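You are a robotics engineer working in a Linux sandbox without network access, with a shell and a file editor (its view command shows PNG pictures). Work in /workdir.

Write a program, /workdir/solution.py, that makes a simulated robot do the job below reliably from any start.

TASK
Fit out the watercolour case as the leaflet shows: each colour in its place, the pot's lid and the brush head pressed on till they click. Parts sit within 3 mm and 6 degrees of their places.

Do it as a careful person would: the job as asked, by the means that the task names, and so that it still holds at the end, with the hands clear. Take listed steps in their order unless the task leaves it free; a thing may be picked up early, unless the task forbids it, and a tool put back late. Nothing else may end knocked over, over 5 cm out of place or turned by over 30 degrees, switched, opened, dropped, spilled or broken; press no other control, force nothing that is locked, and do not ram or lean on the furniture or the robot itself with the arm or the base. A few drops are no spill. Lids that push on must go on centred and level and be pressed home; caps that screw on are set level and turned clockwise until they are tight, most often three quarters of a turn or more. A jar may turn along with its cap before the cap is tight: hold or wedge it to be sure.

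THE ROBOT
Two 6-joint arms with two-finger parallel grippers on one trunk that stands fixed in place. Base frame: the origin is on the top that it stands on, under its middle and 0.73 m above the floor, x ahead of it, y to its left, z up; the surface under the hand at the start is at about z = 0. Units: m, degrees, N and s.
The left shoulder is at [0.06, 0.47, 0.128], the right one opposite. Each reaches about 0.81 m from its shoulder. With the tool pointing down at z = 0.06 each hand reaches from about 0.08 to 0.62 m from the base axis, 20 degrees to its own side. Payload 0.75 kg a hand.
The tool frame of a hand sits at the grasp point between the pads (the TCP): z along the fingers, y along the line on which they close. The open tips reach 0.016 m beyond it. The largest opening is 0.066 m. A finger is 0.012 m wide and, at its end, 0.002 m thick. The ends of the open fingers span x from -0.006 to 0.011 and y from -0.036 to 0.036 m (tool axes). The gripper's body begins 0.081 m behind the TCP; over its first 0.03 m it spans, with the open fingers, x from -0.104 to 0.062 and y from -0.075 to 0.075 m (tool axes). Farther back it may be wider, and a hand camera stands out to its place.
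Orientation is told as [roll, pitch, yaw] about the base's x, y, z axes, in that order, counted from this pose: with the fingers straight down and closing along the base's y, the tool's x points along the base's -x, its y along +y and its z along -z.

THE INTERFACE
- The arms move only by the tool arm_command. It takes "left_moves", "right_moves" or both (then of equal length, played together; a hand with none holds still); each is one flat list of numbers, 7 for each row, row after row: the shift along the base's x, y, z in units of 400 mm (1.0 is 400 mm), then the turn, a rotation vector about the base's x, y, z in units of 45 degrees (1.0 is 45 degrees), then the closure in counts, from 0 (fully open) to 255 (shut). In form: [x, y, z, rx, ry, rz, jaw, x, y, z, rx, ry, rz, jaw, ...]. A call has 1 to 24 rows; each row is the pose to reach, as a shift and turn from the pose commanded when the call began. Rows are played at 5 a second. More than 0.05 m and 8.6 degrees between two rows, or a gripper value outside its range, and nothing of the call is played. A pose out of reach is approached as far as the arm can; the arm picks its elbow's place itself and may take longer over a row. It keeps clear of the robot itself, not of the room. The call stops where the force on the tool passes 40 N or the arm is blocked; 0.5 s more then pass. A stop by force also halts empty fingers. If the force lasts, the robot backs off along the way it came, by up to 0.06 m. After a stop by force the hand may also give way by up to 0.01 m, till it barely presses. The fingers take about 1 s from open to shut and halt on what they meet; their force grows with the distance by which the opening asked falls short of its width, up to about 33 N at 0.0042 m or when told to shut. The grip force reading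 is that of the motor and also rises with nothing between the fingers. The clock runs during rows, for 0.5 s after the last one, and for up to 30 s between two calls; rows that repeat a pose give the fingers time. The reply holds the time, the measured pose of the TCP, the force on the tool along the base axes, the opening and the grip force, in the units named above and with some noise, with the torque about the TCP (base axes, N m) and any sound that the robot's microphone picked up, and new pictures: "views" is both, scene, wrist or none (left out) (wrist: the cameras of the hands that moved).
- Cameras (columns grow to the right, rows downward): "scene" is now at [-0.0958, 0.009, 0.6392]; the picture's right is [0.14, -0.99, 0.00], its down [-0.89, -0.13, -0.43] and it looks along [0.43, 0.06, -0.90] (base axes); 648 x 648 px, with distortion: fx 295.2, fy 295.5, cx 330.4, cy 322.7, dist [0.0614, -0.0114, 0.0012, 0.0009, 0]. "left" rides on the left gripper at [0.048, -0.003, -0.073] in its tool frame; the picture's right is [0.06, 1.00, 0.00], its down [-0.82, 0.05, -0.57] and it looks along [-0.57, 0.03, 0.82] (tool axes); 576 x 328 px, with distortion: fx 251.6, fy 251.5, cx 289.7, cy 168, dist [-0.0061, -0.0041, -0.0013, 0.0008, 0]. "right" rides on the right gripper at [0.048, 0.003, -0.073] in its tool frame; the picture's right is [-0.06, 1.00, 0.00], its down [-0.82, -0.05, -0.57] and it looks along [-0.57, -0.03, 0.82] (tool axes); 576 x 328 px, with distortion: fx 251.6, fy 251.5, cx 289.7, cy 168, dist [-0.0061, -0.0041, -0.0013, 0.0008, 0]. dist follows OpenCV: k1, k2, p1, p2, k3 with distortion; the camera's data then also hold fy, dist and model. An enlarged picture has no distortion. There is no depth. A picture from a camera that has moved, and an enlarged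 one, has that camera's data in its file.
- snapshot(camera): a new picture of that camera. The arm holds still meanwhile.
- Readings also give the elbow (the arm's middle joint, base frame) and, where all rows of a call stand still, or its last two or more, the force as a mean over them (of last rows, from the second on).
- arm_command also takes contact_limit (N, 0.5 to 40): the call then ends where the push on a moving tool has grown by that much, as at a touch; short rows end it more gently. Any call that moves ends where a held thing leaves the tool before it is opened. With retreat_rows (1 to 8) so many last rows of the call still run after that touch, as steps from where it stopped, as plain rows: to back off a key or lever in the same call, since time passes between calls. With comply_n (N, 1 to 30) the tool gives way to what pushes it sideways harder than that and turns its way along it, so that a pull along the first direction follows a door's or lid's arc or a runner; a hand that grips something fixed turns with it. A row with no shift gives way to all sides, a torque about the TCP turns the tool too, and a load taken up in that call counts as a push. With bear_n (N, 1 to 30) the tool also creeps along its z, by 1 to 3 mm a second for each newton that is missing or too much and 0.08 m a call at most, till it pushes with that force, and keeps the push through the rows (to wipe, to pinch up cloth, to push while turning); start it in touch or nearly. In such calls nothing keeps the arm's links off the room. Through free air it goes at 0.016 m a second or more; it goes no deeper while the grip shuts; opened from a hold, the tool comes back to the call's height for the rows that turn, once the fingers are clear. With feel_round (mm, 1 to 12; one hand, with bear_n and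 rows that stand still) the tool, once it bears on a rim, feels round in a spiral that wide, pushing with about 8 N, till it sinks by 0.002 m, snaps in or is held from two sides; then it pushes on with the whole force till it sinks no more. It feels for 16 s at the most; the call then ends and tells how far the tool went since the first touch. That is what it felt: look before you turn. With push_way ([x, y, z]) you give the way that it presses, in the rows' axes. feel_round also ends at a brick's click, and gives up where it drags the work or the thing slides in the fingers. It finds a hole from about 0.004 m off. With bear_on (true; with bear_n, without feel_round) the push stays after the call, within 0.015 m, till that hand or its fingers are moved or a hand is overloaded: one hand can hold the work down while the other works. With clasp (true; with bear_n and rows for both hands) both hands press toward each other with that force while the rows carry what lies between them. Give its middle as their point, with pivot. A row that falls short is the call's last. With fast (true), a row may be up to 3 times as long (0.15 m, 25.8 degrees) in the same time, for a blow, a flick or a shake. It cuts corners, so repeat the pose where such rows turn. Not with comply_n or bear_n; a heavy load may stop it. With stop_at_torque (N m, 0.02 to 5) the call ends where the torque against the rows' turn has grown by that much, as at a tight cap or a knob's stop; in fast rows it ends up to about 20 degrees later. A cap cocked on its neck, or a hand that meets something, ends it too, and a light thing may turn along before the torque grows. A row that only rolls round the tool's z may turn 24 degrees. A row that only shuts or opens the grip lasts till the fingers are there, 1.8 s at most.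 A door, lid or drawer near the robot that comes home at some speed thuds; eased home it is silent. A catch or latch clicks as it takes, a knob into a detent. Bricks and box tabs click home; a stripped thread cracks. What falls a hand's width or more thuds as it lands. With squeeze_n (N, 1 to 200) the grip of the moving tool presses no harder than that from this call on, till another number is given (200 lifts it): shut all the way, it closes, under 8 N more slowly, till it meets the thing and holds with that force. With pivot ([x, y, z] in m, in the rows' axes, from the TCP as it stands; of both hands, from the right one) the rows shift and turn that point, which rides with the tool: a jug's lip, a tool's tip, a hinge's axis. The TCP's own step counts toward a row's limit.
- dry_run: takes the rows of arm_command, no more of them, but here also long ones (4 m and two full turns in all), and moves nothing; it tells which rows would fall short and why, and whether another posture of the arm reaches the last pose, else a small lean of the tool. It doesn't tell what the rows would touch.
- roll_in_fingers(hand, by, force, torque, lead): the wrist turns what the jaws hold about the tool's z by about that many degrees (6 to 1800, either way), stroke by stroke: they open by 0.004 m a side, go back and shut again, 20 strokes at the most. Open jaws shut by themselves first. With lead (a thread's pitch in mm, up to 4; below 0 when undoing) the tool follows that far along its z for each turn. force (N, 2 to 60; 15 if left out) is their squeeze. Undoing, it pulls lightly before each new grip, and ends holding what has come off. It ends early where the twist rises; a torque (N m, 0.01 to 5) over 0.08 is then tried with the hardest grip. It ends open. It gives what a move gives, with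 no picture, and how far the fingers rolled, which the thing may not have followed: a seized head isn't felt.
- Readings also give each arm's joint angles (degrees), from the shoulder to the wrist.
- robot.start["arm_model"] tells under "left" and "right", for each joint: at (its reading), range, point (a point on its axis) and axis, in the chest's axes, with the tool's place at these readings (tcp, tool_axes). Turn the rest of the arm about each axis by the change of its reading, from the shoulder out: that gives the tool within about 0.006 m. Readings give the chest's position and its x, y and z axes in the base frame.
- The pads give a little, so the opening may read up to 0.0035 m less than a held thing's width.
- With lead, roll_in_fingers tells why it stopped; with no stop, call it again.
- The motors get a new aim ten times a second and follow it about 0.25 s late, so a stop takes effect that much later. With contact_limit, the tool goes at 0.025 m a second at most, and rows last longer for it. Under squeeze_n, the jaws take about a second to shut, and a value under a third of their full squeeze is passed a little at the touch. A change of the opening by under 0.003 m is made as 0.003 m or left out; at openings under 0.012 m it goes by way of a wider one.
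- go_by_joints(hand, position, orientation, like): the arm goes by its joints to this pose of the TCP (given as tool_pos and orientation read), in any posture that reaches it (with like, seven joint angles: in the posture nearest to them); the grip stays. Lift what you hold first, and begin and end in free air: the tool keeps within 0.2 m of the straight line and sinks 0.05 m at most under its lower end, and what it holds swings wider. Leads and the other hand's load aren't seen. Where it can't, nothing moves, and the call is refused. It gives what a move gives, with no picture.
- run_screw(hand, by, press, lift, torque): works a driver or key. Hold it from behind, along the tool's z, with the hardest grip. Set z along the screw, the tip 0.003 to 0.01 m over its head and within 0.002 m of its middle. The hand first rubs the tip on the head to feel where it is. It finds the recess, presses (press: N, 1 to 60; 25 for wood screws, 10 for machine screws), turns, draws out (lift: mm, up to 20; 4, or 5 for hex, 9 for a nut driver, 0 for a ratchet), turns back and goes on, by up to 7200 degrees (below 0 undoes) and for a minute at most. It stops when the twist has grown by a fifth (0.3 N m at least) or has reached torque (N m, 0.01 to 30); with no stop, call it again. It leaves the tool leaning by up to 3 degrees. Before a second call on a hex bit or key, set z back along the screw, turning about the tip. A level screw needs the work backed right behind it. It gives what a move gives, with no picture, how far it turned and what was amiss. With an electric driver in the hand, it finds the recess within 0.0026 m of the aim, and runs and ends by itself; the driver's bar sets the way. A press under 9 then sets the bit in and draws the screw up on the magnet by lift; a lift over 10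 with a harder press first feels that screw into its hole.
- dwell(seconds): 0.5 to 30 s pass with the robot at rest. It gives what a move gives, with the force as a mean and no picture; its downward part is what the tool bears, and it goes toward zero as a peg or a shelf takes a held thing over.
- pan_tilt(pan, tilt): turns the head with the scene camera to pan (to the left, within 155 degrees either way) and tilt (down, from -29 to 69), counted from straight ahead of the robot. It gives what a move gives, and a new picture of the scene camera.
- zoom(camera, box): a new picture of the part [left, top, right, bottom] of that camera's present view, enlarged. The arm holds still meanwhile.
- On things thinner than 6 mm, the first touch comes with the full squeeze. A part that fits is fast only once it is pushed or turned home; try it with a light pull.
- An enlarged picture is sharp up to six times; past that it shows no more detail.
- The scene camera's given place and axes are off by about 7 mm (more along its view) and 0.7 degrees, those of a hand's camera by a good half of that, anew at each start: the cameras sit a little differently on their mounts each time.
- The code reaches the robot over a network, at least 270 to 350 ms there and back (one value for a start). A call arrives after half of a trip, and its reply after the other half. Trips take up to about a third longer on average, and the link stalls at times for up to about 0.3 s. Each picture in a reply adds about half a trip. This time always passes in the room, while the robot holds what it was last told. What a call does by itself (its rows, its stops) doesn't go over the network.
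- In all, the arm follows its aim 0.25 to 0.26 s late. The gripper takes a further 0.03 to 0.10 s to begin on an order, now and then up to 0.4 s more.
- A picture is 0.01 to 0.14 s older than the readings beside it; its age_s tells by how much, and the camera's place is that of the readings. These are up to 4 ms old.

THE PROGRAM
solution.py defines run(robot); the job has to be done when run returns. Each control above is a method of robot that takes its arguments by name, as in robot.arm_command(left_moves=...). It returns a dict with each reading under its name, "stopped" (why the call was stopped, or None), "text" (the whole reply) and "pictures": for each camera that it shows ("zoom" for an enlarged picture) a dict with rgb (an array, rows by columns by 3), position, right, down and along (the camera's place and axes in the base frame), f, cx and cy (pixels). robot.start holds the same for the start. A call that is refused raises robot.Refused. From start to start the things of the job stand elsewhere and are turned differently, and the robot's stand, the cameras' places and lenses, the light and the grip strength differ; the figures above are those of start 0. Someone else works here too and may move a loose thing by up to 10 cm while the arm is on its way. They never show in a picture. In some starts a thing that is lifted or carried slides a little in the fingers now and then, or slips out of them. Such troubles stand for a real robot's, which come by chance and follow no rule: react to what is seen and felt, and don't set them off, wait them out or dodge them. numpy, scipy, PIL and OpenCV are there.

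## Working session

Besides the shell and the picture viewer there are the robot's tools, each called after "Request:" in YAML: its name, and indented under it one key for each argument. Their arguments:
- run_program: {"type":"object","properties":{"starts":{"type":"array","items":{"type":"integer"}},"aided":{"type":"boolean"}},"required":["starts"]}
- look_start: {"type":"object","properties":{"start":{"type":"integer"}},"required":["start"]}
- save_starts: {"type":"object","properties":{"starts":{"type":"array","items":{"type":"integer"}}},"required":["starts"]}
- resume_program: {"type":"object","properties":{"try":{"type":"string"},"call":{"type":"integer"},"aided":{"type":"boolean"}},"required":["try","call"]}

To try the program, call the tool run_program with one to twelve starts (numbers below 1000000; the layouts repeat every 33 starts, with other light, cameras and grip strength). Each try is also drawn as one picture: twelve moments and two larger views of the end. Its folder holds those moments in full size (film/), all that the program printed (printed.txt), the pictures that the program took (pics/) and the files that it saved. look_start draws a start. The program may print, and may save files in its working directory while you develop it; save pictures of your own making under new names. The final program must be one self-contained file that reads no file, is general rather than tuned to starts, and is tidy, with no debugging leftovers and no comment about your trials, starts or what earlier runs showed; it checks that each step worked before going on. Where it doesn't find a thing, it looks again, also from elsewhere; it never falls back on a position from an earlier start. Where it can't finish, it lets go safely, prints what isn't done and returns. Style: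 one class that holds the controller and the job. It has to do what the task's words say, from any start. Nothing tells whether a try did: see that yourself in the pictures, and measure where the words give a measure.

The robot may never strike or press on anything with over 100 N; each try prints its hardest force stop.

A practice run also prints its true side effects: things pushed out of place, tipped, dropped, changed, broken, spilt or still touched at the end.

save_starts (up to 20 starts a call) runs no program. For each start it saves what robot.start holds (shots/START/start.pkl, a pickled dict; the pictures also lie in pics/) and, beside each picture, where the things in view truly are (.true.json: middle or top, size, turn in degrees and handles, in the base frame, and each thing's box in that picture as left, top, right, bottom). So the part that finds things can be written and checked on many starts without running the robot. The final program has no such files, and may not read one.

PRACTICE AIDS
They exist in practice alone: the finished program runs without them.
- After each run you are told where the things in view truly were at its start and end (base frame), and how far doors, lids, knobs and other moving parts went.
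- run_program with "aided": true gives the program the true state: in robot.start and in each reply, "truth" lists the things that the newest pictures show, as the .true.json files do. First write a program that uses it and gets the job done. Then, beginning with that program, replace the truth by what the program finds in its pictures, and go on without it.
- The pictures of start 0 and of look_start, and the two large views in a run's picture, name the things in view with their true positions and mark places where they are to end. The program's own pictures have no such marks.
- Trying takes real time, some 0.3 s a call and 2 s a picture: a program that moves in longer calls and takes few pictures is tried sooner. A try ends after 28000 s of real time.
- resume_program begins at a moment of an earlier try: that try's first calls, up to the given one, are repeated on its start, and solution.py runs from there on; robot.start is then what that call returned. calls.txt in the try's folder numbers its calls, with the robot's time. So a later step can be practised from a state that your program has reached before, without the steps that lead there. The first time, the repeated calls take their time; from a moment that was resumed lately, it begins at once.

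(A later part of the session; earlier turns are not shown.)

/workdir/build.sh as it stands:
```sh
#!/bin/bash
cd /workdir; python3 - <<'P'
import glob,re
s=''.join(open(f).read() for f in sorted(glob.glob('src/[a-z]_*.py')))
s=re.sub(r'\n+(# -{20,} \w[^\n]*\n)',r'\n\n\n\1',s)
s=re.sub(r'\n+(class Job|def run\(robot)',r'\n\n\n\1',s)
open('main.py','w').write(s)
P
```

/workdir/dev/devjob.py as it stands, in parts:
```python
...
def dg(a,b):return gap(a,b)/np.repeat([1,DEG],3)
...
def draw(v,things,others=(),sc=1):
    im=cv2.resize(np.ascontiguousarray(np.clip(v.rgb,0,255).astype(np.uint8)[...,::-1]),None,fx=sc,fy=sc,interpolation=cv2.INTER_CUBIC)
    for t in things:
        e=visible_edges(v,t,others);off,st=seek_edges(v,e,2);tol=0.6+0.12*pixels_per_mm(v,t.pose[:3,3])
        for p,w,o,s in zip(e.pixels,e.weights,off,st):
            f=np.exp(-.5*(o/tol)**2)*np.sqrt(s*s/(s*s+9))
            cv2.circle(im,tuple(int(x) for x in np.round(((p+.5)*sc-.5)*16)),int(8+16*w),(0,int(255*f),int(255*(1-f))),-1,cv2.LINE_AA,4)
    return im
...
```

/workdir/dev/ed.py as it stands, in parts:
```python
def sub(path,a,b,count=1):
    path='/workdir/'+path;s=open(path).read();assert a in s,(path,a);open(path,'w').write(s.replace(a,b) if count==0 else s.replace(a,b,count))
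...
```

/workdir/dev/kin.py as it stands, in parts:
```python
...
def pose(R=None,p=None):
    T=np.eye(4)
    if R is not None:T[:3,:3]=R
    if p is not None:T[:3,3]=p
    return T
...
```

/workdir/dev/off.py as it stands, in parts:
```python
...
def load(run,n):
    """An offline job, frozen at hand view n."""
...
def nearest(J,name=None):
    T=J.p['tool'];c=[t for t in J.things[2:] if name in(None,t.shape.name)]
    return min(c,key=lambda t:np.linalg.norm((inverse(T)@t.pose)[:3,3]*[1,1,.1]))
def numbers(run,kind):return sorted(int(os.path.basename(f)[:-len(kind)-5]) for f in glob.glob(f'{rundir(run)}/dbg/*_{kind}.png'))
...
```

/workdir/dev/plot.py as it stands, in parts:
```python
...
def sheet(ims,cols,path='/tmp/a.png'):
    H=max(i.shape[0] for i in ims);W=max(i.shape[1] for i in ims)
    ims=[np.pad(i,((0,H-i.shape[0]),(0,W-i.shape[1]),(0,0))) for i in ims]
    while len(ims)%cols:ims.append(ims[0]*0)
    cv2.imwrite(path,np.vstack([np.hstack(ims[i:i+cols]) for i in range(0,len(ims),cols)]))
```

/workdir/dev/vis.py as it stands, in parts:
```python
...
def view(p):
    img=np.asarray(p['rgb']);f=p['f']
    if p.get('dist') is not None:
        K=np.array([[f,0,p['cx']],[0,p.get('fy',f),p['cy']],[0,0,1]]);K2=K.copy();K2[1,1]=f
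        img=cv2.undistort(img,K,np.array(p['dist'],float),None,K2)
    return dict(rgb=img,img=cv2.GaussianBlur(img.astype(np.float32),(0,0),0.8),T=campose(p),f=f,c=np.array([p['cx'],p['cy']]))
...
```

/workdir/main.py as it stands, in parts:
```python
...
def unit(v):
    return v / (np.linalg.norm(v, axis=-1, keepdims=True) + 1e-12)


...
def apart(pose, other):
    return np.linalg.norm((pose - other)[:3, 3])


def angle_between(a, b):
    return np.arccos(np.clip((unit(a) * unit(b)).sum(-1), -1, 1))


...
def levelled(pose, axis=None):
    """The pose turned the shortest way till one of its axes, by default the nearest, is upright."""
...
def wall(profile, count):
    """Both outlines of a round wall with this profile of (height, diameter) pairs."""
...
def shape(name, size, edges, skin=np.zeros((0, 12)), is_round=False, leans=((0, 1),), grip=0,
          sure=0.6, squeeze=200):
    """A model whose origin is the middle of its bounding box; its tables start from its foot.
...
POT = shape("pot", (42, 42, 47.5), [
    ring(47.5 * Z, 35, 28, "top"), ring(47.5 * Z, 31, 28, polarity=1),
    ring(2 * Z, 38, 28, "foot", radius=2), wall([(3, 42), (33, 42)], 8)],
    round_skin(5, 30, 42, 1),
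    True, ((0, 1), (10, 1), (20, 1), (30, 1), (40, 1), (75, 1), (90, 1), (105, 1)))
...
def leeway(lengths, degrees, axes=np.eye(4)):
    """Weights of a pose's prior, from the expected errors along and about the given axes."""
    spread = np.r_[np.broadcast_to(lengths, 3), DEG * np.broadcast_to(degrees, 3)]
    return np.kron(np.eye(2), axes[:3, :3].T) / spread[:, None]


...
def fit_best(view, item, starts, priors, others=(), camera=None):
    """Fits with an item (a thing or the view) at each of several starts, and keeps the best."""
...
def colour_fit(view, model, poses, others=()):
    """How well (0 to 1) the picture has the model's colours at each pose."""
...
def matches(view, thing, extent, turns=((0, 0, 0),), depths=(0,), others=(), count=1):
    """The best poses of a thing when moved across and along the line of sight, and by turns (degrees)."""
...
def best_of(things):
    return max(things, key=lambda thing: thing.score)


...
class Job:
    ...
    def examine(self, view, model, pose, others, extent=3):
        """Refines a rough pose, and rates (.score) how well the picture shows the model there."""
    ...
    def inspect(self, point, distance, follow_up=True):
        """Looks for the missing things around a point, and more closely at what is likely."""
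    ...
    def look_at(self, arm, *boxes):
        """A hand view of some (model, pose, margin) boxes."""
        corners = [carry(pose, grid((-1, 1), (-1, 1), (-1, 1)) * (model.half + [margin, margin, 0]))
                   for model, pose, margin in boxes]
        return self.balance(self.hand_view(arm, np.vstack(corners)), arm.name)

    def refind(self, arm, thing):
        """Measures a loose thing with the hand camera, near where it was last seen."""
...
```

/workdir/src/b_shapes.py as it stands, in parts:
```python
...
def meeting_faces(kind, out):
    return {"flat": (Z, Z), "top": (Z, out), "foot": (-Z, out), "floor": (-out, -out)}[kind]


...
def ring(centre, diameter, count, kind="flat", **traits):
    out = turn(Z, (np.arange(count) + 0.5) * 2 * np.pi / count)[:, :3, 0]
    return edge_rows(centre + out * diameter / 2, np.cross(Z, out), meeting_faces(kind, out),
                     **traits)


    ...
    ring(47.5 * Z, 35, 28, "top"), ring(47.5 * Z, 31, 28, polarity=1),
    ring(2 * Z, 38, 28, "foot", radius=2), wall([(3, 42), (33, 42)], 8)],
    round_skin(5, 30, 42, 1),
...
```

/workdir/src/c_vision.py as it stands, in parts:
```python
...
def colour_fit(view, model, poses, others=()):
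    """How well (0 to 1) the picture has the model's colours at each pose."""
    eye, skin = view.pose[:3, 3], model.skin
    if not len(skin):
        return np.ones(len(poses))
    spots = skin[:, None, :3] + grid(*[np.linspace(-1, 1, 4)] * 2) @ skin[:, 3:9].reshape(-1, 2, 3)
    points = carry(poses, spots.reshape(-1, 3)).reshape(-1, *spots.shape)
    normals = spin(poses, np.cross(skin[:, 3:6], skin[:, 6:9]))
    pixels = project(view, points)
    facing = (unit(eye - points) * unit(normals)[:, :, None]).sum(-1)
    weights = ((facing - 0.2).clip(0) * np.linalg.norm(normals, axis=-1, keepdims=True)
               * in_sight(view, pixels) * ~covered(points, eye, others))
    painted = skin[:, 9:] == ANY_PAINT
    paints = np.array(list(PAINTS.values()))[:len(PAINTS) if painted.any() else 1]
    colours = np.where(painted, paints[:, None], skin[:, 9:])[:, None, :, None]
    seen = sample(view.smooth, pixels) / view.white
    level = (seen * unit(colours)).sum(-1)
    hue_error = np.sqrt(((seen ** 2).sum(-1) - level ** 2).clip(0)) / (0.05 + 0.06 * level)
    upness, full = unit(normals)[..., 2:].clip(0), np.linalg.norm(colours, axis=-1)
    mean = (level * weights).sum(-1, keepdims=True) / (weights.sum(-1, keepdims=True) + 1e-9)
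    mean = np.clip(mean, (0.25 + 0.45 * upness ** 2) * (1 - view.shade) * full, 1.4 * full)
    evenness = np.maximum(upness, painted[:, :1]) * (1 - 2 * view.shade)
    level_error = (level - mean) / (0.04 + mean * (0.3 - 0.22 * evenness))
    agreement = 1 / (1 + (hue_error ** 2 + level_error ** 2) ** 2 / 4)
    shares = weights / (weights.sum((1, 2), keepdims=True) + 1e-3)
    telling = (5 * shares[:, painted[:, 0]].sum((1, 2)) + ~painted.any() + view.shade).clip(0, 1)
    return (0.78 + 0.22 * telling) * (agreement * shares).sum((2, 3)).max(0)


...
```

View /tmp/a.png

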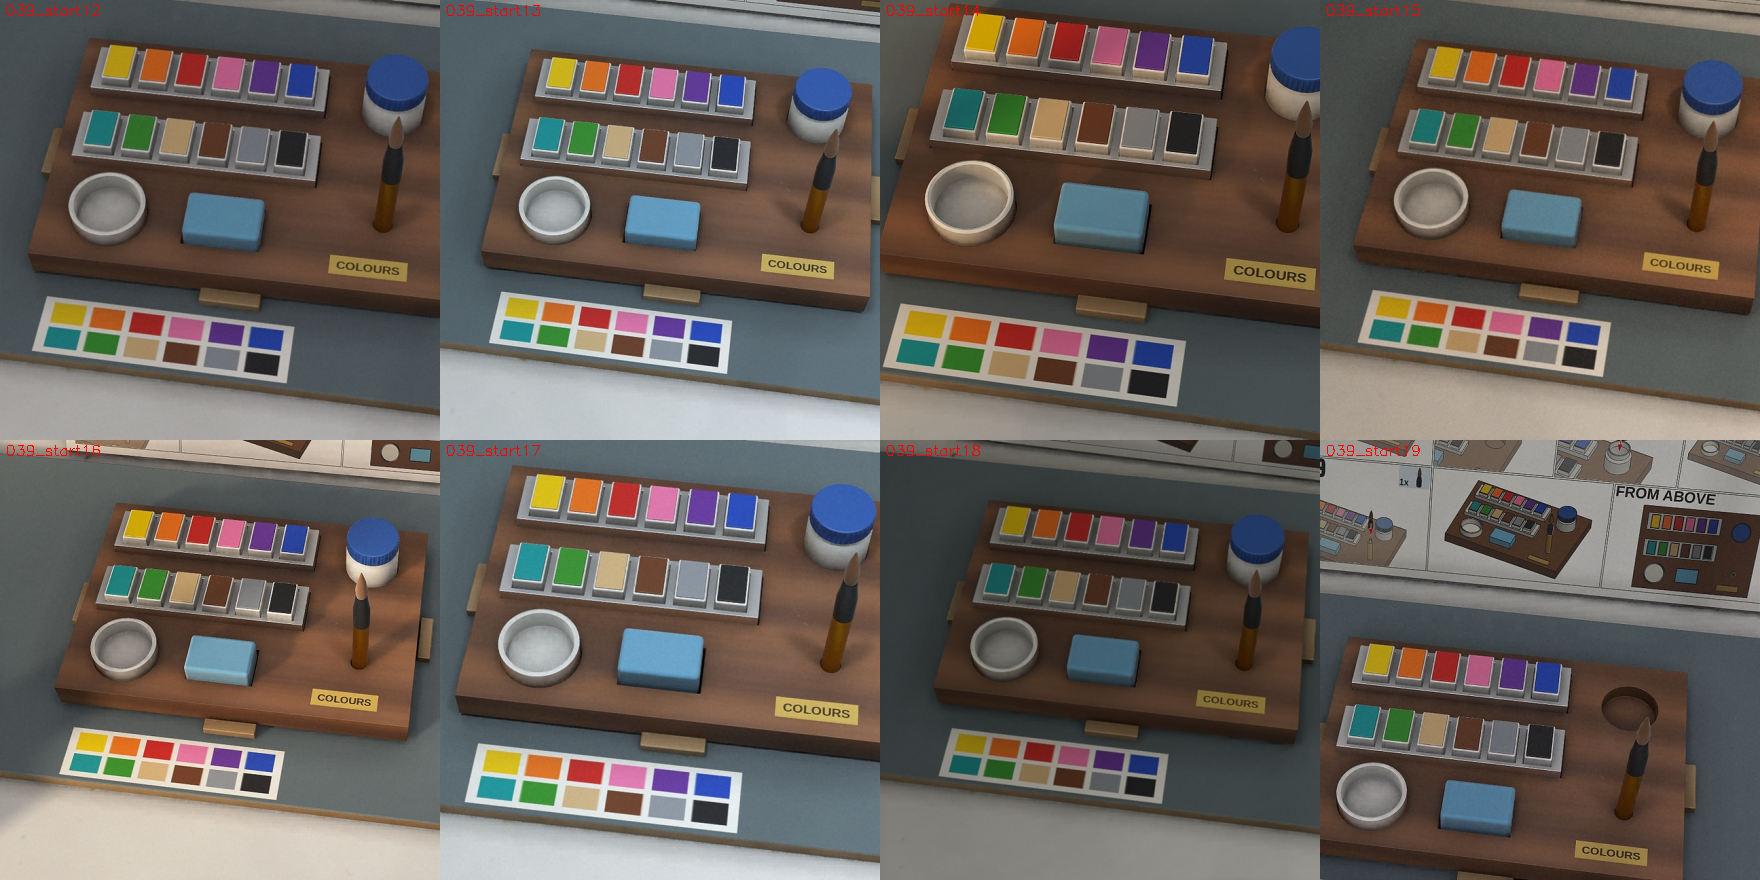

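```bash
cd /workdir; awk '$1>=137 && $1<=143' runs/039_start19/log.txt | cut -c1-200; echo; awk '$1>=158 && $1<=168' runs/039_start13/log.txt | cut -c1-200; cd dev; cat s.py; ls ../runs/039_start19/dbg | grep -E "^(138|139|140|179|18)"; ls ../runs/039_start13/dbg | grep -E "^(16)"
```

```text
137 1291s CHECK block True 0.81 [ 0.9 -1.3  0.9 -0.1  0.1 -0. ]
137 1291s state 723
137 1291s dry 9 ok [5, 21] no []
137 1291s == plan pot right final 5.39 lean [0. 0.] [ 172. -356.   24.] [413. -63.  49.]
138 1301s refind 0.32 [0. 0. 0. 0. 0. 0.]
138 1301s TROUBLE the pot is not where it was
138 1311s survey [('stand', 0.57), ('handle', 0.59)] missing []
138 1311s state 748
138 1311s dry 12 ok [5, 21] no []
138 1311s == plan pot right final 5.39 lean [0. 0.] [ 172. -356.   24.] [413. -63.  49.]
139 1340s refind 0.06 [0. 0. 0. 0. 0. 0.]
139 1340s TROUBLE the pot is not where it was
139 1350s survey [('stand', 0.58), ('handle', 0.65)] missing []
139 1350s state 776
139 1350s dry 12 ok [5, 21] no []
139 1350s == plan pot right final 5.39 lean [0. 0.] [ 172. -356.   24.] [413. -63.  49.]
140 1379s refind 0.36 [0. 0. 0. 0. 0. 0.]
140 1379s TROUBLE the pot is not where it was
140 1389s survey [('stand', 0.58), ('handle', 0.64)] missing []
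140 1389s state 804
140 1389s dry 10 ok [11, 20] no []
140 1389s == plan pot right final 6.34 lean [0. 0.] [ 172. -356.   24.] [413. -63.  49.]
141 1417s refind 0.35 [0. 0. 0. 0. 0. 0.]
141 1417s TROUBLE the pot is not where it was
141 1428s survey [('stand', 0.57), ('handle', 0.6)] missing []
141 1428s state 830
141 1428s dry 12 ok [5, 21] no []
141 1428s == plan pot right final 6.03 lean [0. 0.] [ 172. -356.   24.] [413. -63.  49.]
142 1456s refind 0.39 [0. 0. 0. 0. 0. 0.]
142 1456s TROUBLE the pot is not where it was
142 1467s survey [('stand', 0.57), ('handle', 0.56)] missing []
142 1467s state 858
142 1467s == plan brush handle right final 2.12 lean [22. 22.] [ 337. -341.   52.] [318. -63.  61.]
143 1495s refind 0.85 [-5.2  5.5 -0.2  0.3  0.2 -0. ]
143 1495s state 861
143 1495s == plan brush handle right final 2.12 lean [22. 22.] [ 332. -336.   52.] [318. -63.  61.]

158 1586s   reg 0.30 0.30 [-0.5   0.03 -0.39  0.13  0.07 -0.04]
159 1586s CHECK block True 0.81 [-0.7 -1.5  1.6 -0.3  0.  -0. ]
159 1586s state 846
159 1586s == plan pot right final 5.09 lean [ 8. 15.] [178.  -3.  30.] [407. -63.  49.]
160 1594s refind 0.35 [0. 0. 0. 0. 0. 0.]
160 1594s TROUBLE the pot is not where it was
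161 1646s inspect [177.84  -3.17  30.32] [('pot', 0.69, array([176.38,  -3.02,  29.02]), np.float64(0.94))]
161 1646s survey [('stand', 0.53), ('handle', 0.6), ('lid', 0.57)] missing []
161 1646s state 878
161 1646s == plan pot right final 5.00 lean [ 6. 15.] [176.  -3.  29.] [407. -63.  49.]
162 1662s refind 0.40 [0. 0. 0. 0. 0. 0.]
162 1662s TROUBLE the pot is not where it was
163 1714s inspect [176.38  -3.02  29.02] [('pot', 0.69, array([176.12,  -2.86,  29.05]), np.float64(0.94))]
163 1714s survey [('stand', 0.53), ('lid', 0.53)] missing []
163 1714s state 912
163 1714s == plan pot right final 5.00 lean [ 6. 15.] [176.  -3.  29.] [407. -63.  49.]
164 1730s refind 0.08 [0. 0. 0. 0. 0. 0.]
164 1730s TROUBLE the pot is not where it was
165 1782s inspect [ 189.4  -152.2    19.97] [('lid', 0.76, array([ 192.09, -152.06,   16.73]), np.float64(0.85))]
167 1807s inspect [177.21  -4.21  30.16] [('pot', 0.68, array([176.97,  -2.99,  29.03]), np.float64(0.94))]
167 1807s inspect [176.12  -2.86  29.05] [('pot', 0.68, array([176.97,  -2.99,  29.03]), np.float64(0.94))]
167 1807s survey [('stand', 0.55), ('handle', 0.64)] missing []
167 1807s state 955
167 1807s == plan pot right final 5.35 lean [ 6. 15.] [177.  -3.  29.] [407. -63.  49.]
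168 1824s refind 0.46 [-7.5 -1.8 -4.6  0.3 20.4  0.2]
168 1824s state 960
168 1824s == plan pot right final 4.26 lean [15. 15.] [169.  -5.  24.] [407. -63.  49.]
import sys,glob,cv2,os
sys.path.insert(0,'/workdir/dev')
from plot import sheet
run=sorted(glob.glob('/workdir/runs/'+sys.argv[1]+'*'))[0];F=[]
for a in sys.argv[4:]:F+=sorted(glob.glob(f'{run}/dbg/*{a}*.png'))
sc=float(sys.argv[3]);print([os.path.basename(f) for f in F])
sheet([cv2.resize(cv2.imread(f),None,fx=sc,fy=sc,interpolation=cv2.INTER_AREA) for f in F],int(sys.argv[2]))
138.pkl
138_refind.png
139.pkl
139_refind.png
140.pkl
140_refind.png
179.pkl
179_refind.png
180.pkl
180_refind.png
181.pkl
181_refind.png
182.pkl
182_refind.png
183.pkl
183_refind.png
160.pkl
160_refind.png
161.pkl
161_inspect.png
162.pkl
162_refind.png
163.pkl
163_inspect.png
164.pkl
164_refind.png
165.pkl
165_inspect.png
166.pkl
167.pkl
167_inspect.png
168.pkl
168_refind.png
169.pkl
169_refind.png
```

```bash
cd /workdir/dev; python3 - <<'P'
import cv2,sys
from plot import sheet
F=['039_start19/dbg/138_refind','039_start19/dbg/139_refind','039_start19/dbg/140_refind','039_start19/dbg/179_refind','039_start13/dbg/160_refind','039_start13/dbg/161_inspect','039_start13/dbg/164_refind','039_start13/dbg/168_refind','039_start13/dbg/169_refind']
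sheet([cv2.imread('/workdir/runs/'+f+'.png') for f in F],3)
P
cat off.py
```

```text
import sys,glob,os
os.environ['OMP_NUM_THREADS']=os.environ['OPENBLAS_NUM_THREADS']='1'
sys.path.insert(0,'/workdir');sys.path.insert(0,'/workdir/dev')
from devjob import *
from plot import sheet
def rundir(run):return sorted(glob.glob('/workdir/runs/'+run+'*'))[0]
def load(run,n):
    """An offline job, frozen at hand view n."""
    p=pickle.load(open(f'{rundir(run)}/dbg/{n:03d}.pkl','rb'))
    J=Job.__new__(Job);J.things=[SimpleNamespace(shape=MODELS[m],pose=q) for m,q in p['things']]
    J.board,J.case=J.things[:2];J.places=places_in(J.case);J.casts=p['casts'];J.grasps={m.name:grasps(m) for m in PARTS} if 0 else None
    for pl in J.places:
        if 'placed' in p:
            k=p['placed'].get(pl.name) or p['placed'].get(pl.name[:-4])
            if k:pl.thing=J.things[k[0]]
        elif pl.base.thing:
            pl.thing=next((t for t in J.things if t.shape is pl.shape and np.linalg.norm((t.pose-J.seat(pl))[:3,3])<1.5),None)
    v=make_view(dict(rgb=p['rgb'],f=p['f'],cx=p['centre'][0],cy=p['centre'][1]),p['pose'])
    v.free=np.unpackbits(p['free'])[:v.free.size].reshape(v.free.shape).copy()
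    v.shade=.45;J.doubts=[];J.earlier=[];J.leaflet=fake_leaflet(J);J.p=p;J.view=v;J.look_at=lambda *a,**k:J.balance(v,p['camera']);J.tool=lambda arm,q=None:arm.drift@inverse(p.get('drift',np.eye(4)))@p['tool']
    J.arm=SimpleNamespace(name=p['camera'],opening=p['opening'],grasp=p['grasp'],drift=p.get('drift',np.eye(4)),held=None)
    if p['held']:
        c=[t for t in J.things if t.shape.name==p['held'] and all(t is not pl.thing for pl in J.places)]
        J.arm.held=min(c,key=lambda t:np.linalg.norm((t.pose-p['tool'])[:3,3]))
    return J
def nearest(J,name=None):
    T=J.p['tool'];c=[t for t in J.things[2:] if name in(None,t.shape.name)]
    return min(c,key=lambda t:np.linalg.norm((inverse(T)@t.pose)[:3,3]*[1,1,.1]))
def numbers(run,kind):return sorted(int(os.path.basename(f)[:-len(kind)-5]) for f in glob.glob(f'{rundir(run)}/dbg/*_{kind}.png'))
import json
def scene_job(run,state=None):
    r=rundir(run);L=pickle.load(open(r+'/log.pkl','rb'))
    f=sorted(glob.glob(r+'/dbg/state*.pk'),key=lambda s:int(s.split('state')[-1][:-3]))
    f=f[0] if state is None else [x for x in f if int(x.split('state')[-1][:-3])<=state][-1]
    J=Job.__new__(Job);vars(J).update(Un(open(f,'rb')).load());J.r=r;J.earlier=getattr(J,"earlier",[]);J.leaflet=getattr(J,"leaflet",None) or fake_leaflet(J);return J
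def scene_pic(J,n):
    f=f'{J.r}/pics/{n:03d}_zoom.json';j=json.load(open(f));im=cv2.imread(f[:-4]+'png')[...,::-1]
    return J.balance(make_view(dict(rgb=im,f=j['f'],cx=j['cx'],cy=j['cy']),J.scene_pose),'scene') if im.shape[0]==648 else None
```

View /tmp/a.png

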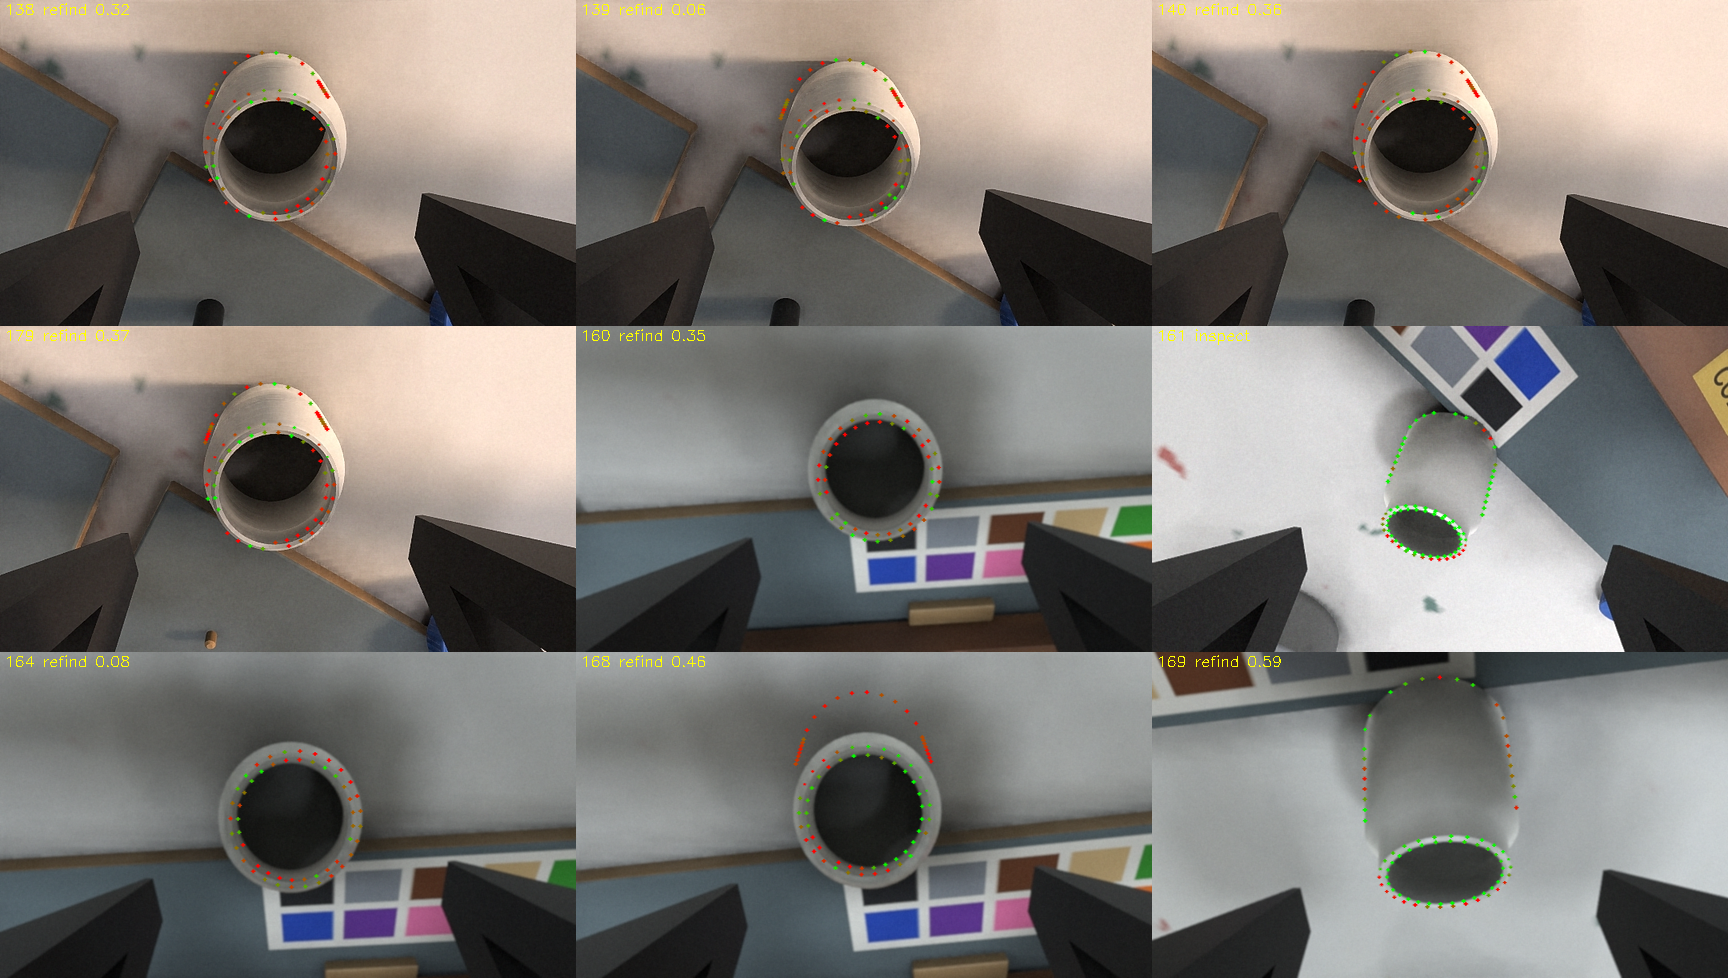

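```bash
cd /workdir/dev; cat > t20.py <<'P'
from off import *
for run,n in [('039_start19',138),('039_start19',139),('039_start19',140),('039_start19',179),('039_start13',160),('039_start13',162),('039_start13',164),('039_start13',168),('039_start13',169),('039_start13',170)]:
    J=load(run,n);t=nearest(J,'pot');v=J.look_at();others=[o for o in J.things if o is not t]
    s=SimpleNamespace(shape=POT,pose=t.pose)
    st=matches(v,s,10,depths=np.arange(-10,11,2),count=3)
    fit_best(v,s,st,[(s,leeway(5,2))],others)
    print(run,n,dg(s.pose,t.pose).round(1),'match %.2f share %.2f colour %.2f'%(s.match,s.share,colour_fit(v,POT,s.pose[None],others)[0]),(J.p['q']/DEG).round(),'dist',apart(v.pose,t.pose).round())
P
python3 t20.py
grep -h "refind" ../runs/03[69]_start*/log.txt | awk '{gsub(/[\[\]]/," "); print $4,$7}' | python3 -c "
import sys,numpy as np
a=np.array([[float(x) for x in l.split()] for l in sys.stdin]);print(len(a));print(np.percentile(a[:,0],[0,2,5,10,25,50,90]));print(np.percentile(a[:,1],[0,1,5,25,50,75,95,99,100]))"
```

```text
039_start19 138 [-0.7  1.5  0.9  0.2  0.5  0. ] match 0.82 share 0.93 colour 0.00 [ 49. -32. 145.  -2.  66.  14.] dist 147.0
039_start19 139 [-0.7  1.9  1.   0.3  0.5  0. ] match 0.81 share 0.89 colour 0.00 [ 48. -33. 146.  -3.  66.  14.] dist 147.0
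039_start19 140 [-1.1  1.7  0.8  0.3  0.5  0. ] match 0.82 share 0.93 colour 0.00 [ 49. -32. 145.  -3.  66.  15.] dist 146.0
039_start19 179 [-0.7  1.3  1.   0.3  0.5  0. ] match 0.82 share 0.89 colour 0.00 [ 48. -33. 146.  -2.  66.  14.] dist 145.0
039_start13 160 [ 1.2 -1.2 -3.8 -0.  -0.  -0. ] match 0.48 share 0.96 colour 0.00 [81. 26. 78. -8. 73. 81.] dist 157.0
039_start13 162 [  3.9  -1.2 -10.4   0.   -0.    0. ] match 0.57 share 0.95 colour 0.00 [80. 25. 80. -6. 71. 87.] dist 156.0
039_start13 164 [ 3.9 -1.5 -9.8  0.1 -0.1  0. ] match 0.50 share 0.96 colour 0.00 [80. 26. 77. -6. 74. 79.] dist 156.0
039_start13 168 [  3.5  -1.3 -11.   -0.   -0.1  -0. ] match 0.58 share 0.96 colour 0.00 [79. 26. 77. -6. 74. 81.] dist 156.0
039_start13 169 [ 6.7  1.3  4.4 -1.6 -0.4 -0. ] match 0.33 share 0.94 colour 0.99 [  70.   30.   72.   14.   80. -112.] dist 155.0
039_start13 170 [ 0.3  0.2  0.4 -0.3 -0.2 -0.1] match 0.67 share 0.99 colour 0.98 [  72.   28.   74.    9.   77. -109.] dist 157.0
412
[0.06  0.35  0.522 0.69  0.78  0.85  0.92 ]
[-10.8    -2.189  -0.845   0.      0.6     1.1     1.8     4.967  12.   ]
```

```bash
cd /workdir/dev; cat > t21.py <<'P'
from off import *
import re
tag=sys.argv[1];name=sys.argv[2];out=[]
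for r in sorted(sum([glob.glob(f'/workdir/runs/{p}_start*') for p in sys.argv[3:]],[])):
    run=os.path.basename(r)
    for n in numbers(run,'refind'):
        J=load(run,n)
        if J.p['tag'] not in tag.split(','):continue
        t=nearest(J,name);b=t.pose
        try:J.refind(J.arm,t)
        except RuntimeError:pass
        print(run[-7:],n,'%.2f'%t.score,dg(t.pose,b).round(1),'tilt %.0f'%(angle_between(t.pose[:3,2],Z)/DEG),flush=True)
        im=draw(J.view,[t],J.things);cv2.putText(im,f'{run} {n} {t.score:.2f}',(4,14),0,.5,(0,255,255));out.append(cv2.resize(im,None,fx=.6,fy=.6,interpolation=cv2.INTER_AREA))
sheet(out,5)
P
python3 t21.py pot pot 036 039 > /tmp/before.txt
cd ..; PYTHONPATH=dev python3 - <<'P'
from ed import *
import inspect,ed
print(inspect.getsource(ed))
P
```

```text
def sub(path,a,b,count=1):
    path='/workdir/'+path;s=open(path).read();assert a in s,(path,a);open(path,'w').write(s.replace(a,b) if count==0 else s.replace(a,b,count))
def between(path,a,b,new):
    path='/workdir/'+path;s=open(path).read();i=s.index(a);j=s.index(b,i) if b else len(s);open(path,'w').write(s[:i]+new+s[j:])
```

```bash
cd /workdir; PYTHONPATH=dev python3 - <<'P'
from ed import *
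sub('src/b_shapes.py','''    return {"flat": (Z, Z), "top": (Z, out), "foot": (-Z, out), "floor": (-out, -out)}[kind]''',
'''    return {"flat": (Z, Z), "top": (Z, out), "shoulder": (unit(Z + 4 * out), out), "foot": (-Z, out),
            "floor": (-out, -out)}[kind]''')
sub('src/b_shapes.py','''    ring(2 * Z, 38, 28, "foot", radius=2), wall''','''    ring(33 * Z, 34, 28, "shoulder", radius=4), ring(2 * Z, 38, 28, "foot", radius=2),
    wall''')
sub('src/c_vision.py','''    shares = weights / (weights.sum((1, 2), keepdims=True) + 1e-3)
    telling = (5 * shares[:, painted[:, 0]].sum((1, 2)) + ~painted.any() + view.shade).clip(0, 1)
    return (0.78 + 0.22 * telling) * (agreement * shares).sum((2, 3)).max(0)''',
'''    shares = weights / (weights.sum((1, 2), keepdims=True) + 2)
    telling = (5 * shares[:, painted[:, 0]].sum((1, 2)) + ~painted.any() + view.shade).clip(0, 1)
    return (0.78 + 0.22 * telling) * (0.85 + ((agreement - 0.85) * shares).sum((2, 3)).max(0))''')
sub('src/c_vision.py','''    """How well (0 to 1) the picture has the model's colours at each pose."""''','''    """How well (0 to 1) the picture has the model's colours at each pose; unseen, they count as fair."""''')
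P
./build.sh; cd dev; python3 t21.py pot pot 036 039 > /tmp/after.txt; paste /tmp/before.txt <(cut -d' ' -f3- /tmp/after.txt)
```

```text
start35 160 0.90 [ 0.   0.7  0.7  0.2  0.1 -0. ] tilt 0	0.87 [ 0.   0.7  0.7  0.2  0.1 -0. ] tilt 0
start36 153 0.87 [ 0.4  0.8 -0.1  0.5  0.3  0.1] tilt 0	0.84 [ 0.4  0.8 -0.1  0.5  0.3  0.1] tilt 0
start37 139 0.90 [-2.3  2.  -0.1  0.4 -0.1 -0.1] tilt 0	0.86 [-2.3  2.  -0.1  0.4 -0.1 -0.1] tilt 0
start39 161 0.86 [ 0.2  3.  -0.3  0.9  0.1  0.1] tilt 1	0.83 [ 0.2  3.  -0.3  0.9  0.1  0.1] tilt 1
start40 146 0.80 [ 3.1 -0.7 -0.4 -0.1  0.5 -0. ] tilt 24	0.76 [ 3.1 -0.7 -0.4 -0.1  0.5 -0. ] tilt 24
start41 155 0.87 [-0.8  2.3 -0.7  0.4  0.6 -0.1] tilt 0	0.84 [-0.8  2.3 -0.7  0.4  0.6 -0.1] tilt 0
start42 145 0.89 [-0.6 -0.1 -0.3  0.3  0.3 -0. ] tilt 0	0.86 [-0.6 -0.1 -0.2  0.2  0.2 -0. ] tilt 0
start44 178 0.88 [0.3 1.4 0.3 0.4 0.3 0. ] tilt 0	0.85 [0.3 1.4 0.3 0.4 0.3 0. ] tilt 0
start12 147 0.79 [ 2.7 -0.6 -0.4  0.4  0.2 -0. ] tilt 0	0.75 [ 2.7 -0.6 -0.4  0.4  0.2  0.1] tilt 0
start13 160 0.35 [0. 0. 0. 0. 0. 0.] tilt 23	0.50 [-2.9 -1.6  1.3 -3.7  3.9 -1.5] tilt 19
start13 162 0.40 [0. 0. 0. 0. 0. 0.] tilt 21	0.49 [-1.2 -0.8  2.8  3.6  2.2  1.4] tilt 19
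start13 164 0.08 [0. 0. 0. 0. 0. 0.] tilt 21	0.52 [-1.  -2.   2.6 -3.8  1.8 -1.4] tilt 19
start13 168 0.46 [-7.5 -1.8 -4.6  0.3 20.4  0.2] tilt 1	0.50 [-1.7 -0.9  2.9  4.1  1.4  1.4] tilt 20
start13 169 0.59 [  6.5   1.1   5.    0.2 -20.9  -0.1] tilt 21	0.55 [  6.8   1.    5.2  -0.1 -21.1  -0.2] tilt 21
start13 170 0.66 [ 0.3  0.2  0.4 -0.3 -0.2 -0.1] tilt 21	0.64 [ 0.3  0.2  0.4 -0.3 -0.2 -0.1] tilt 21
start14 158 0.81 [ 1.4 -0.3 -0.9  0.3 -0.   0.1] tilt 0	0.78 [ 1.4 -0.3 -0.8  0.3 -0.   0. ] tilt 0
start15 149 0.91 [-1.6  0.8  0.6 -0.3 -0.1  0.1] tilt 0	0.87 [-1.6  0.8  0.6 -0.3 -0.1  0.1] tilt 0
start16 151 0.74 [ 1.   1.8 -1.7  0.3 -0.6  0.1] tilt 19	0.71 [ 1.   1.8 -1.7  0.2 -0.6  0.1] tilt 20
start17 154 0.83 [ 1.   2.1  0.1  0.2 -0.2  0.1] tilt 0	0.80 [ 1.   2.1  0.2  0.2 -0.2 -0.1] tilt 0
start18 146 0.77 [ 1.3  2.  -0.1  0.8  0.5 -0.1] tilt 1	0.75 [1.4 1.9 0.  0.5 0.6 0. ] tilt 0
start19 138 0.32 [0. 0. 0. 0. 0. 0.] tilt 0	0.73 [-0.7  1.5  0.9  0.2  0.5  0.1] tilt 0
start19 139 0.06 [0. 0. 0. 0. 0. 0.] tilt 0	0.74 [-0.7  1.9  0.9  0.3  0.5  0.1] tilt 0
start19 140 0.36 [0. 0. 0. 0. 0. 0.] tilt 0	0.74 [-1.1  1.6  0.8  0.3  0.5  0. ] tilt 0
start19 141 0.35 [0. 0. 0. 0. 0. 0.] tilt 0	0.76 [-0.2  1.8  0.8  0.3  0.4  0.1] tilt 0
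start19 142 0.39 [0. 0. 0. 0. 0. 0.] tilt 0	0.70 [-0.9  1.7  0.9  0.3  0.5  0.1] tilt 0
start19 179 0.37 [0. 0. 0. 0. 0. 0.] tilt 0	0.74 [-0.7  1.3  0.9  0.3  0.5  0.1] tilt 0
start19 180 0.45 [  3.   11.6   7.6  29.3 -12.1   0.2] tilt 32	0.69 [-0.6  1.6  0.9  0.2  0.4  0. ] tilt 0
start19 181 0.48 [ -0.5 -16.2  -0.7 -39.7   3.7  -7.6] tilt 15	0.72 [ -3.  -10.2  -6.9 -28.9  12.2  -0.1] tilt 0
start19 182 0.81 [-3.2  6.9 -6.1 11.7  9.8  0.1] tilt 0	0.76 [-3.2  6.9 -6.  11.7  9.8  0.1] tilt 0
start19 183 0.38 [0. 0. 0. 0. 0. 0.] tilt 0	0.76 [ 0.2 -0.5  0.  -0.1 -0.2 -0. ] tilt 0
```

View /tmp/a.png

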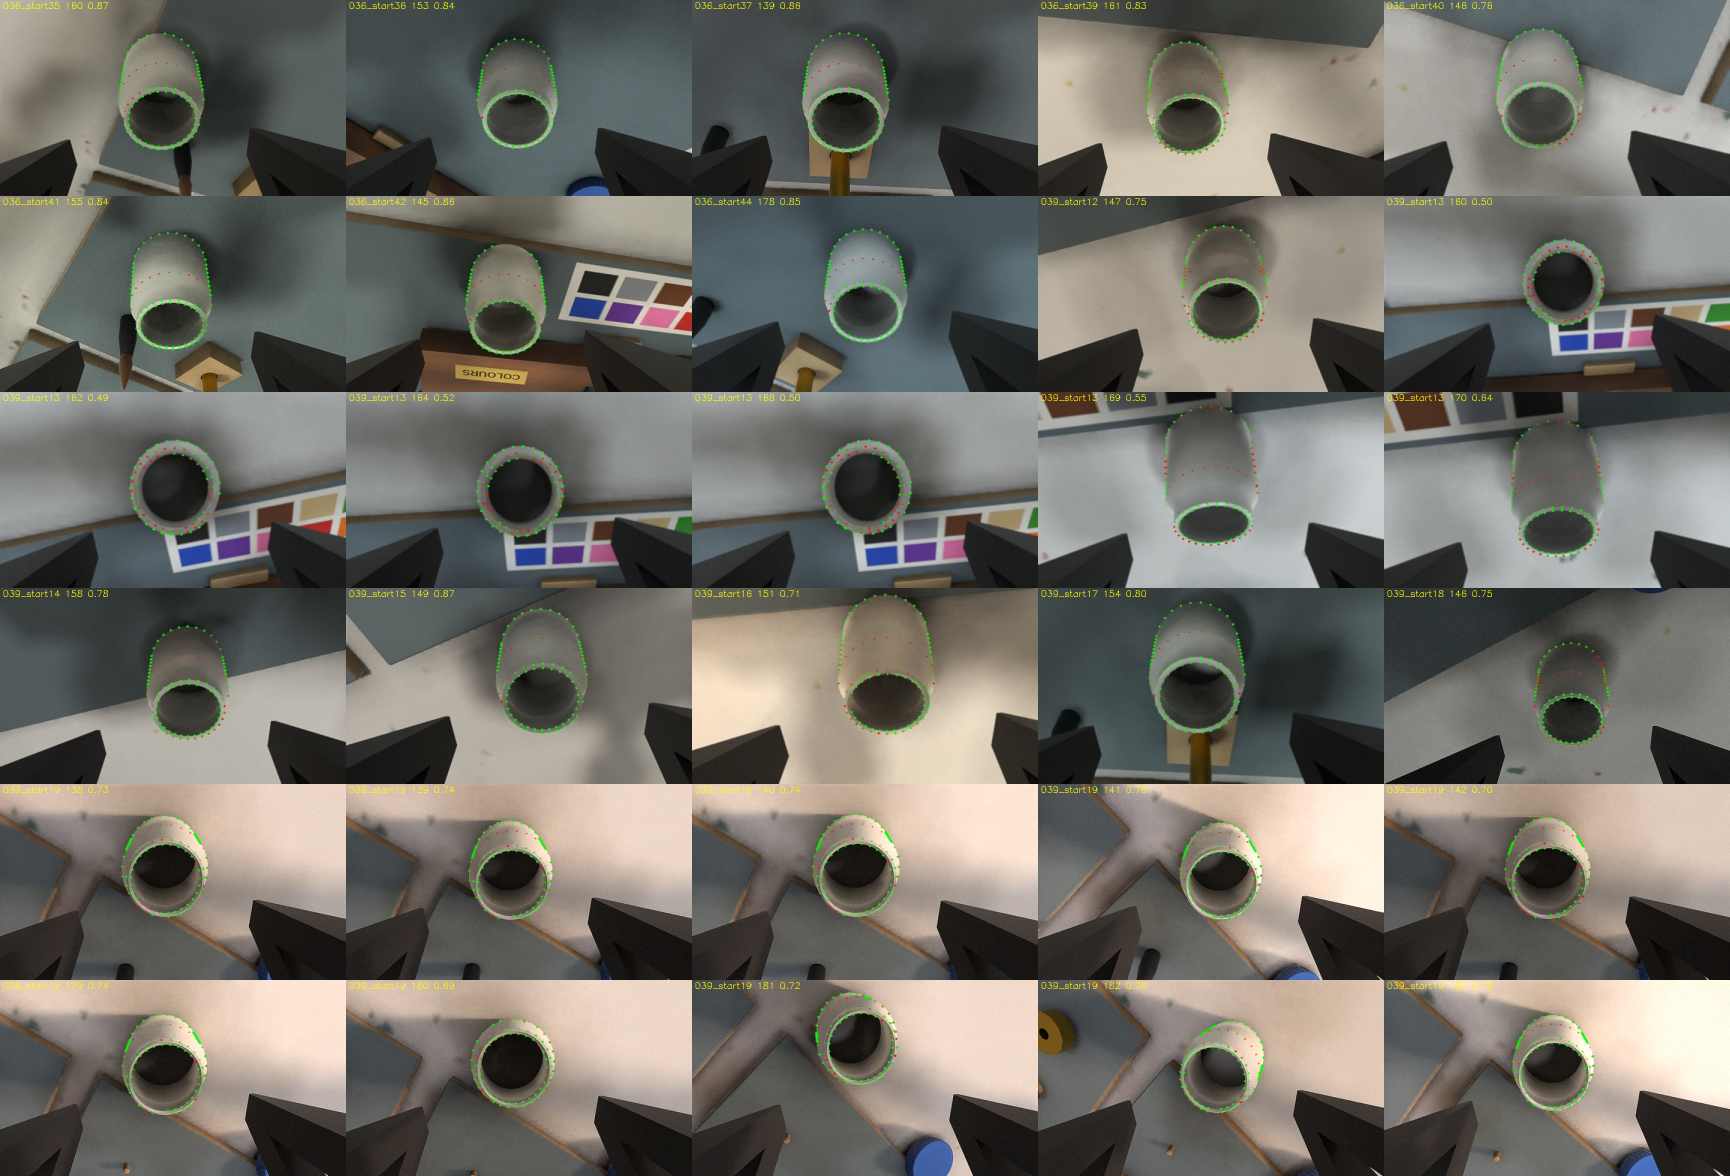

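```bash
cd /workdir/dev; cat > t22.py <<'P'
from off import *
import main
cases=[('039_start19',138),('039_start19',180),('039_start19',181),('039_start19',182),('039_start13',160),('039_start13',162),('039_start13',164),('039_start13',168),('039_start17',154),('039_start15',149)]
Js=[load(*c) for c in cases]
for z,d,r in [(33,42,4),(35,42,4),(37,42,4),(35,42,6),(35,42.5,4),(33,42.5,4),(31,42.5,8),(33,42,8)]:
    M=shape("pot", (42, 42, 47.5), [
    ring(47.5 * Z, 35, 28, "top"), ring(47.5 * Z, 31, 28, polarity=1),
    ring(z * Z, d-2*r, 28, "shoulder", radius=r), ring(2 * Z, 38, 28, "foot", radius=2),wall([(3, 42), (33, 42)], 8)])
    POT.edges=M.edges;o=[]
    for c in cases:
        J=load(*c);t=nearest(J,'pot');b=t.pose;v=J.look_at();others=[x for x in J.things if x is not t]
        s=best_of(J.examine(v,POT,p,others,10) for p in (t.pose,levelled(t.pose)))
        o.append('%.2f/%.1f'%(s.score,s.pose[2,3]))
    print(z,d,r,*o)
P
python3 t22.py
```

```text
33 42 4 0.73/24.7 0.69/24.7 0.71/24.5 0.74/24.8 0.47/31.5 0.47/31.6 0.49/31.5 0.46/31.8 0.80/36.3 0.87/24.4
35 42 4 0.76/24.5 0.73/24.3 0.74/24.4 0.75/24.6 0.42/29.8 0.46/30.2 0.46/30.0 0.43/30.9 0.81/36.2 0.88/24.3
37 42 4 0.72/24.5 0.66/24.2 0.67/24.3 0.72/24.6 0.49/28.1 0.41/24.0 0.51/27.9 0.53/28.1 0.78/36.1 0.86/24.4
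35 42 6 0.74/24.4 0.71/24.3 0.73/24.3 0.76/24.6 0.43/29.7 0.46/30.0 0.47/29.8 0.46/29.8 0.81/36.2 0.88/24.4
35 42.5 4 0.73/24.5 0.66/24.1 0.71/24.2 0.73/24.6 0.43/28.4 0.50/28.2 0.50/28.2 0.38/23.6 0.79/36.1 0.87/24.4
33 42.5 4 0.75/24.6 0.72/24.4 0.74/24.4 0.76/24.7 0.44/30.1 0.50/30.5 0.49/30.3 0.47/30.4 0.81/36.2 0.88/24.4
31 42.5 8 0.72/24.6 0.66/24.5 0.71/24.5 0.73/24.7 0.45/31.3 0.45/31.7 0.48/31.4 0.45/31.6 0.80/36.2 0.86/24.4
33 42 8 0.73/24.7 0.69/24.6 0.72/24.5 0.75/24.8 0.45/31.1 0.45/31.5 0.47/31.0 0.41/31.5 0.80/36.3 0.87/24.4
```

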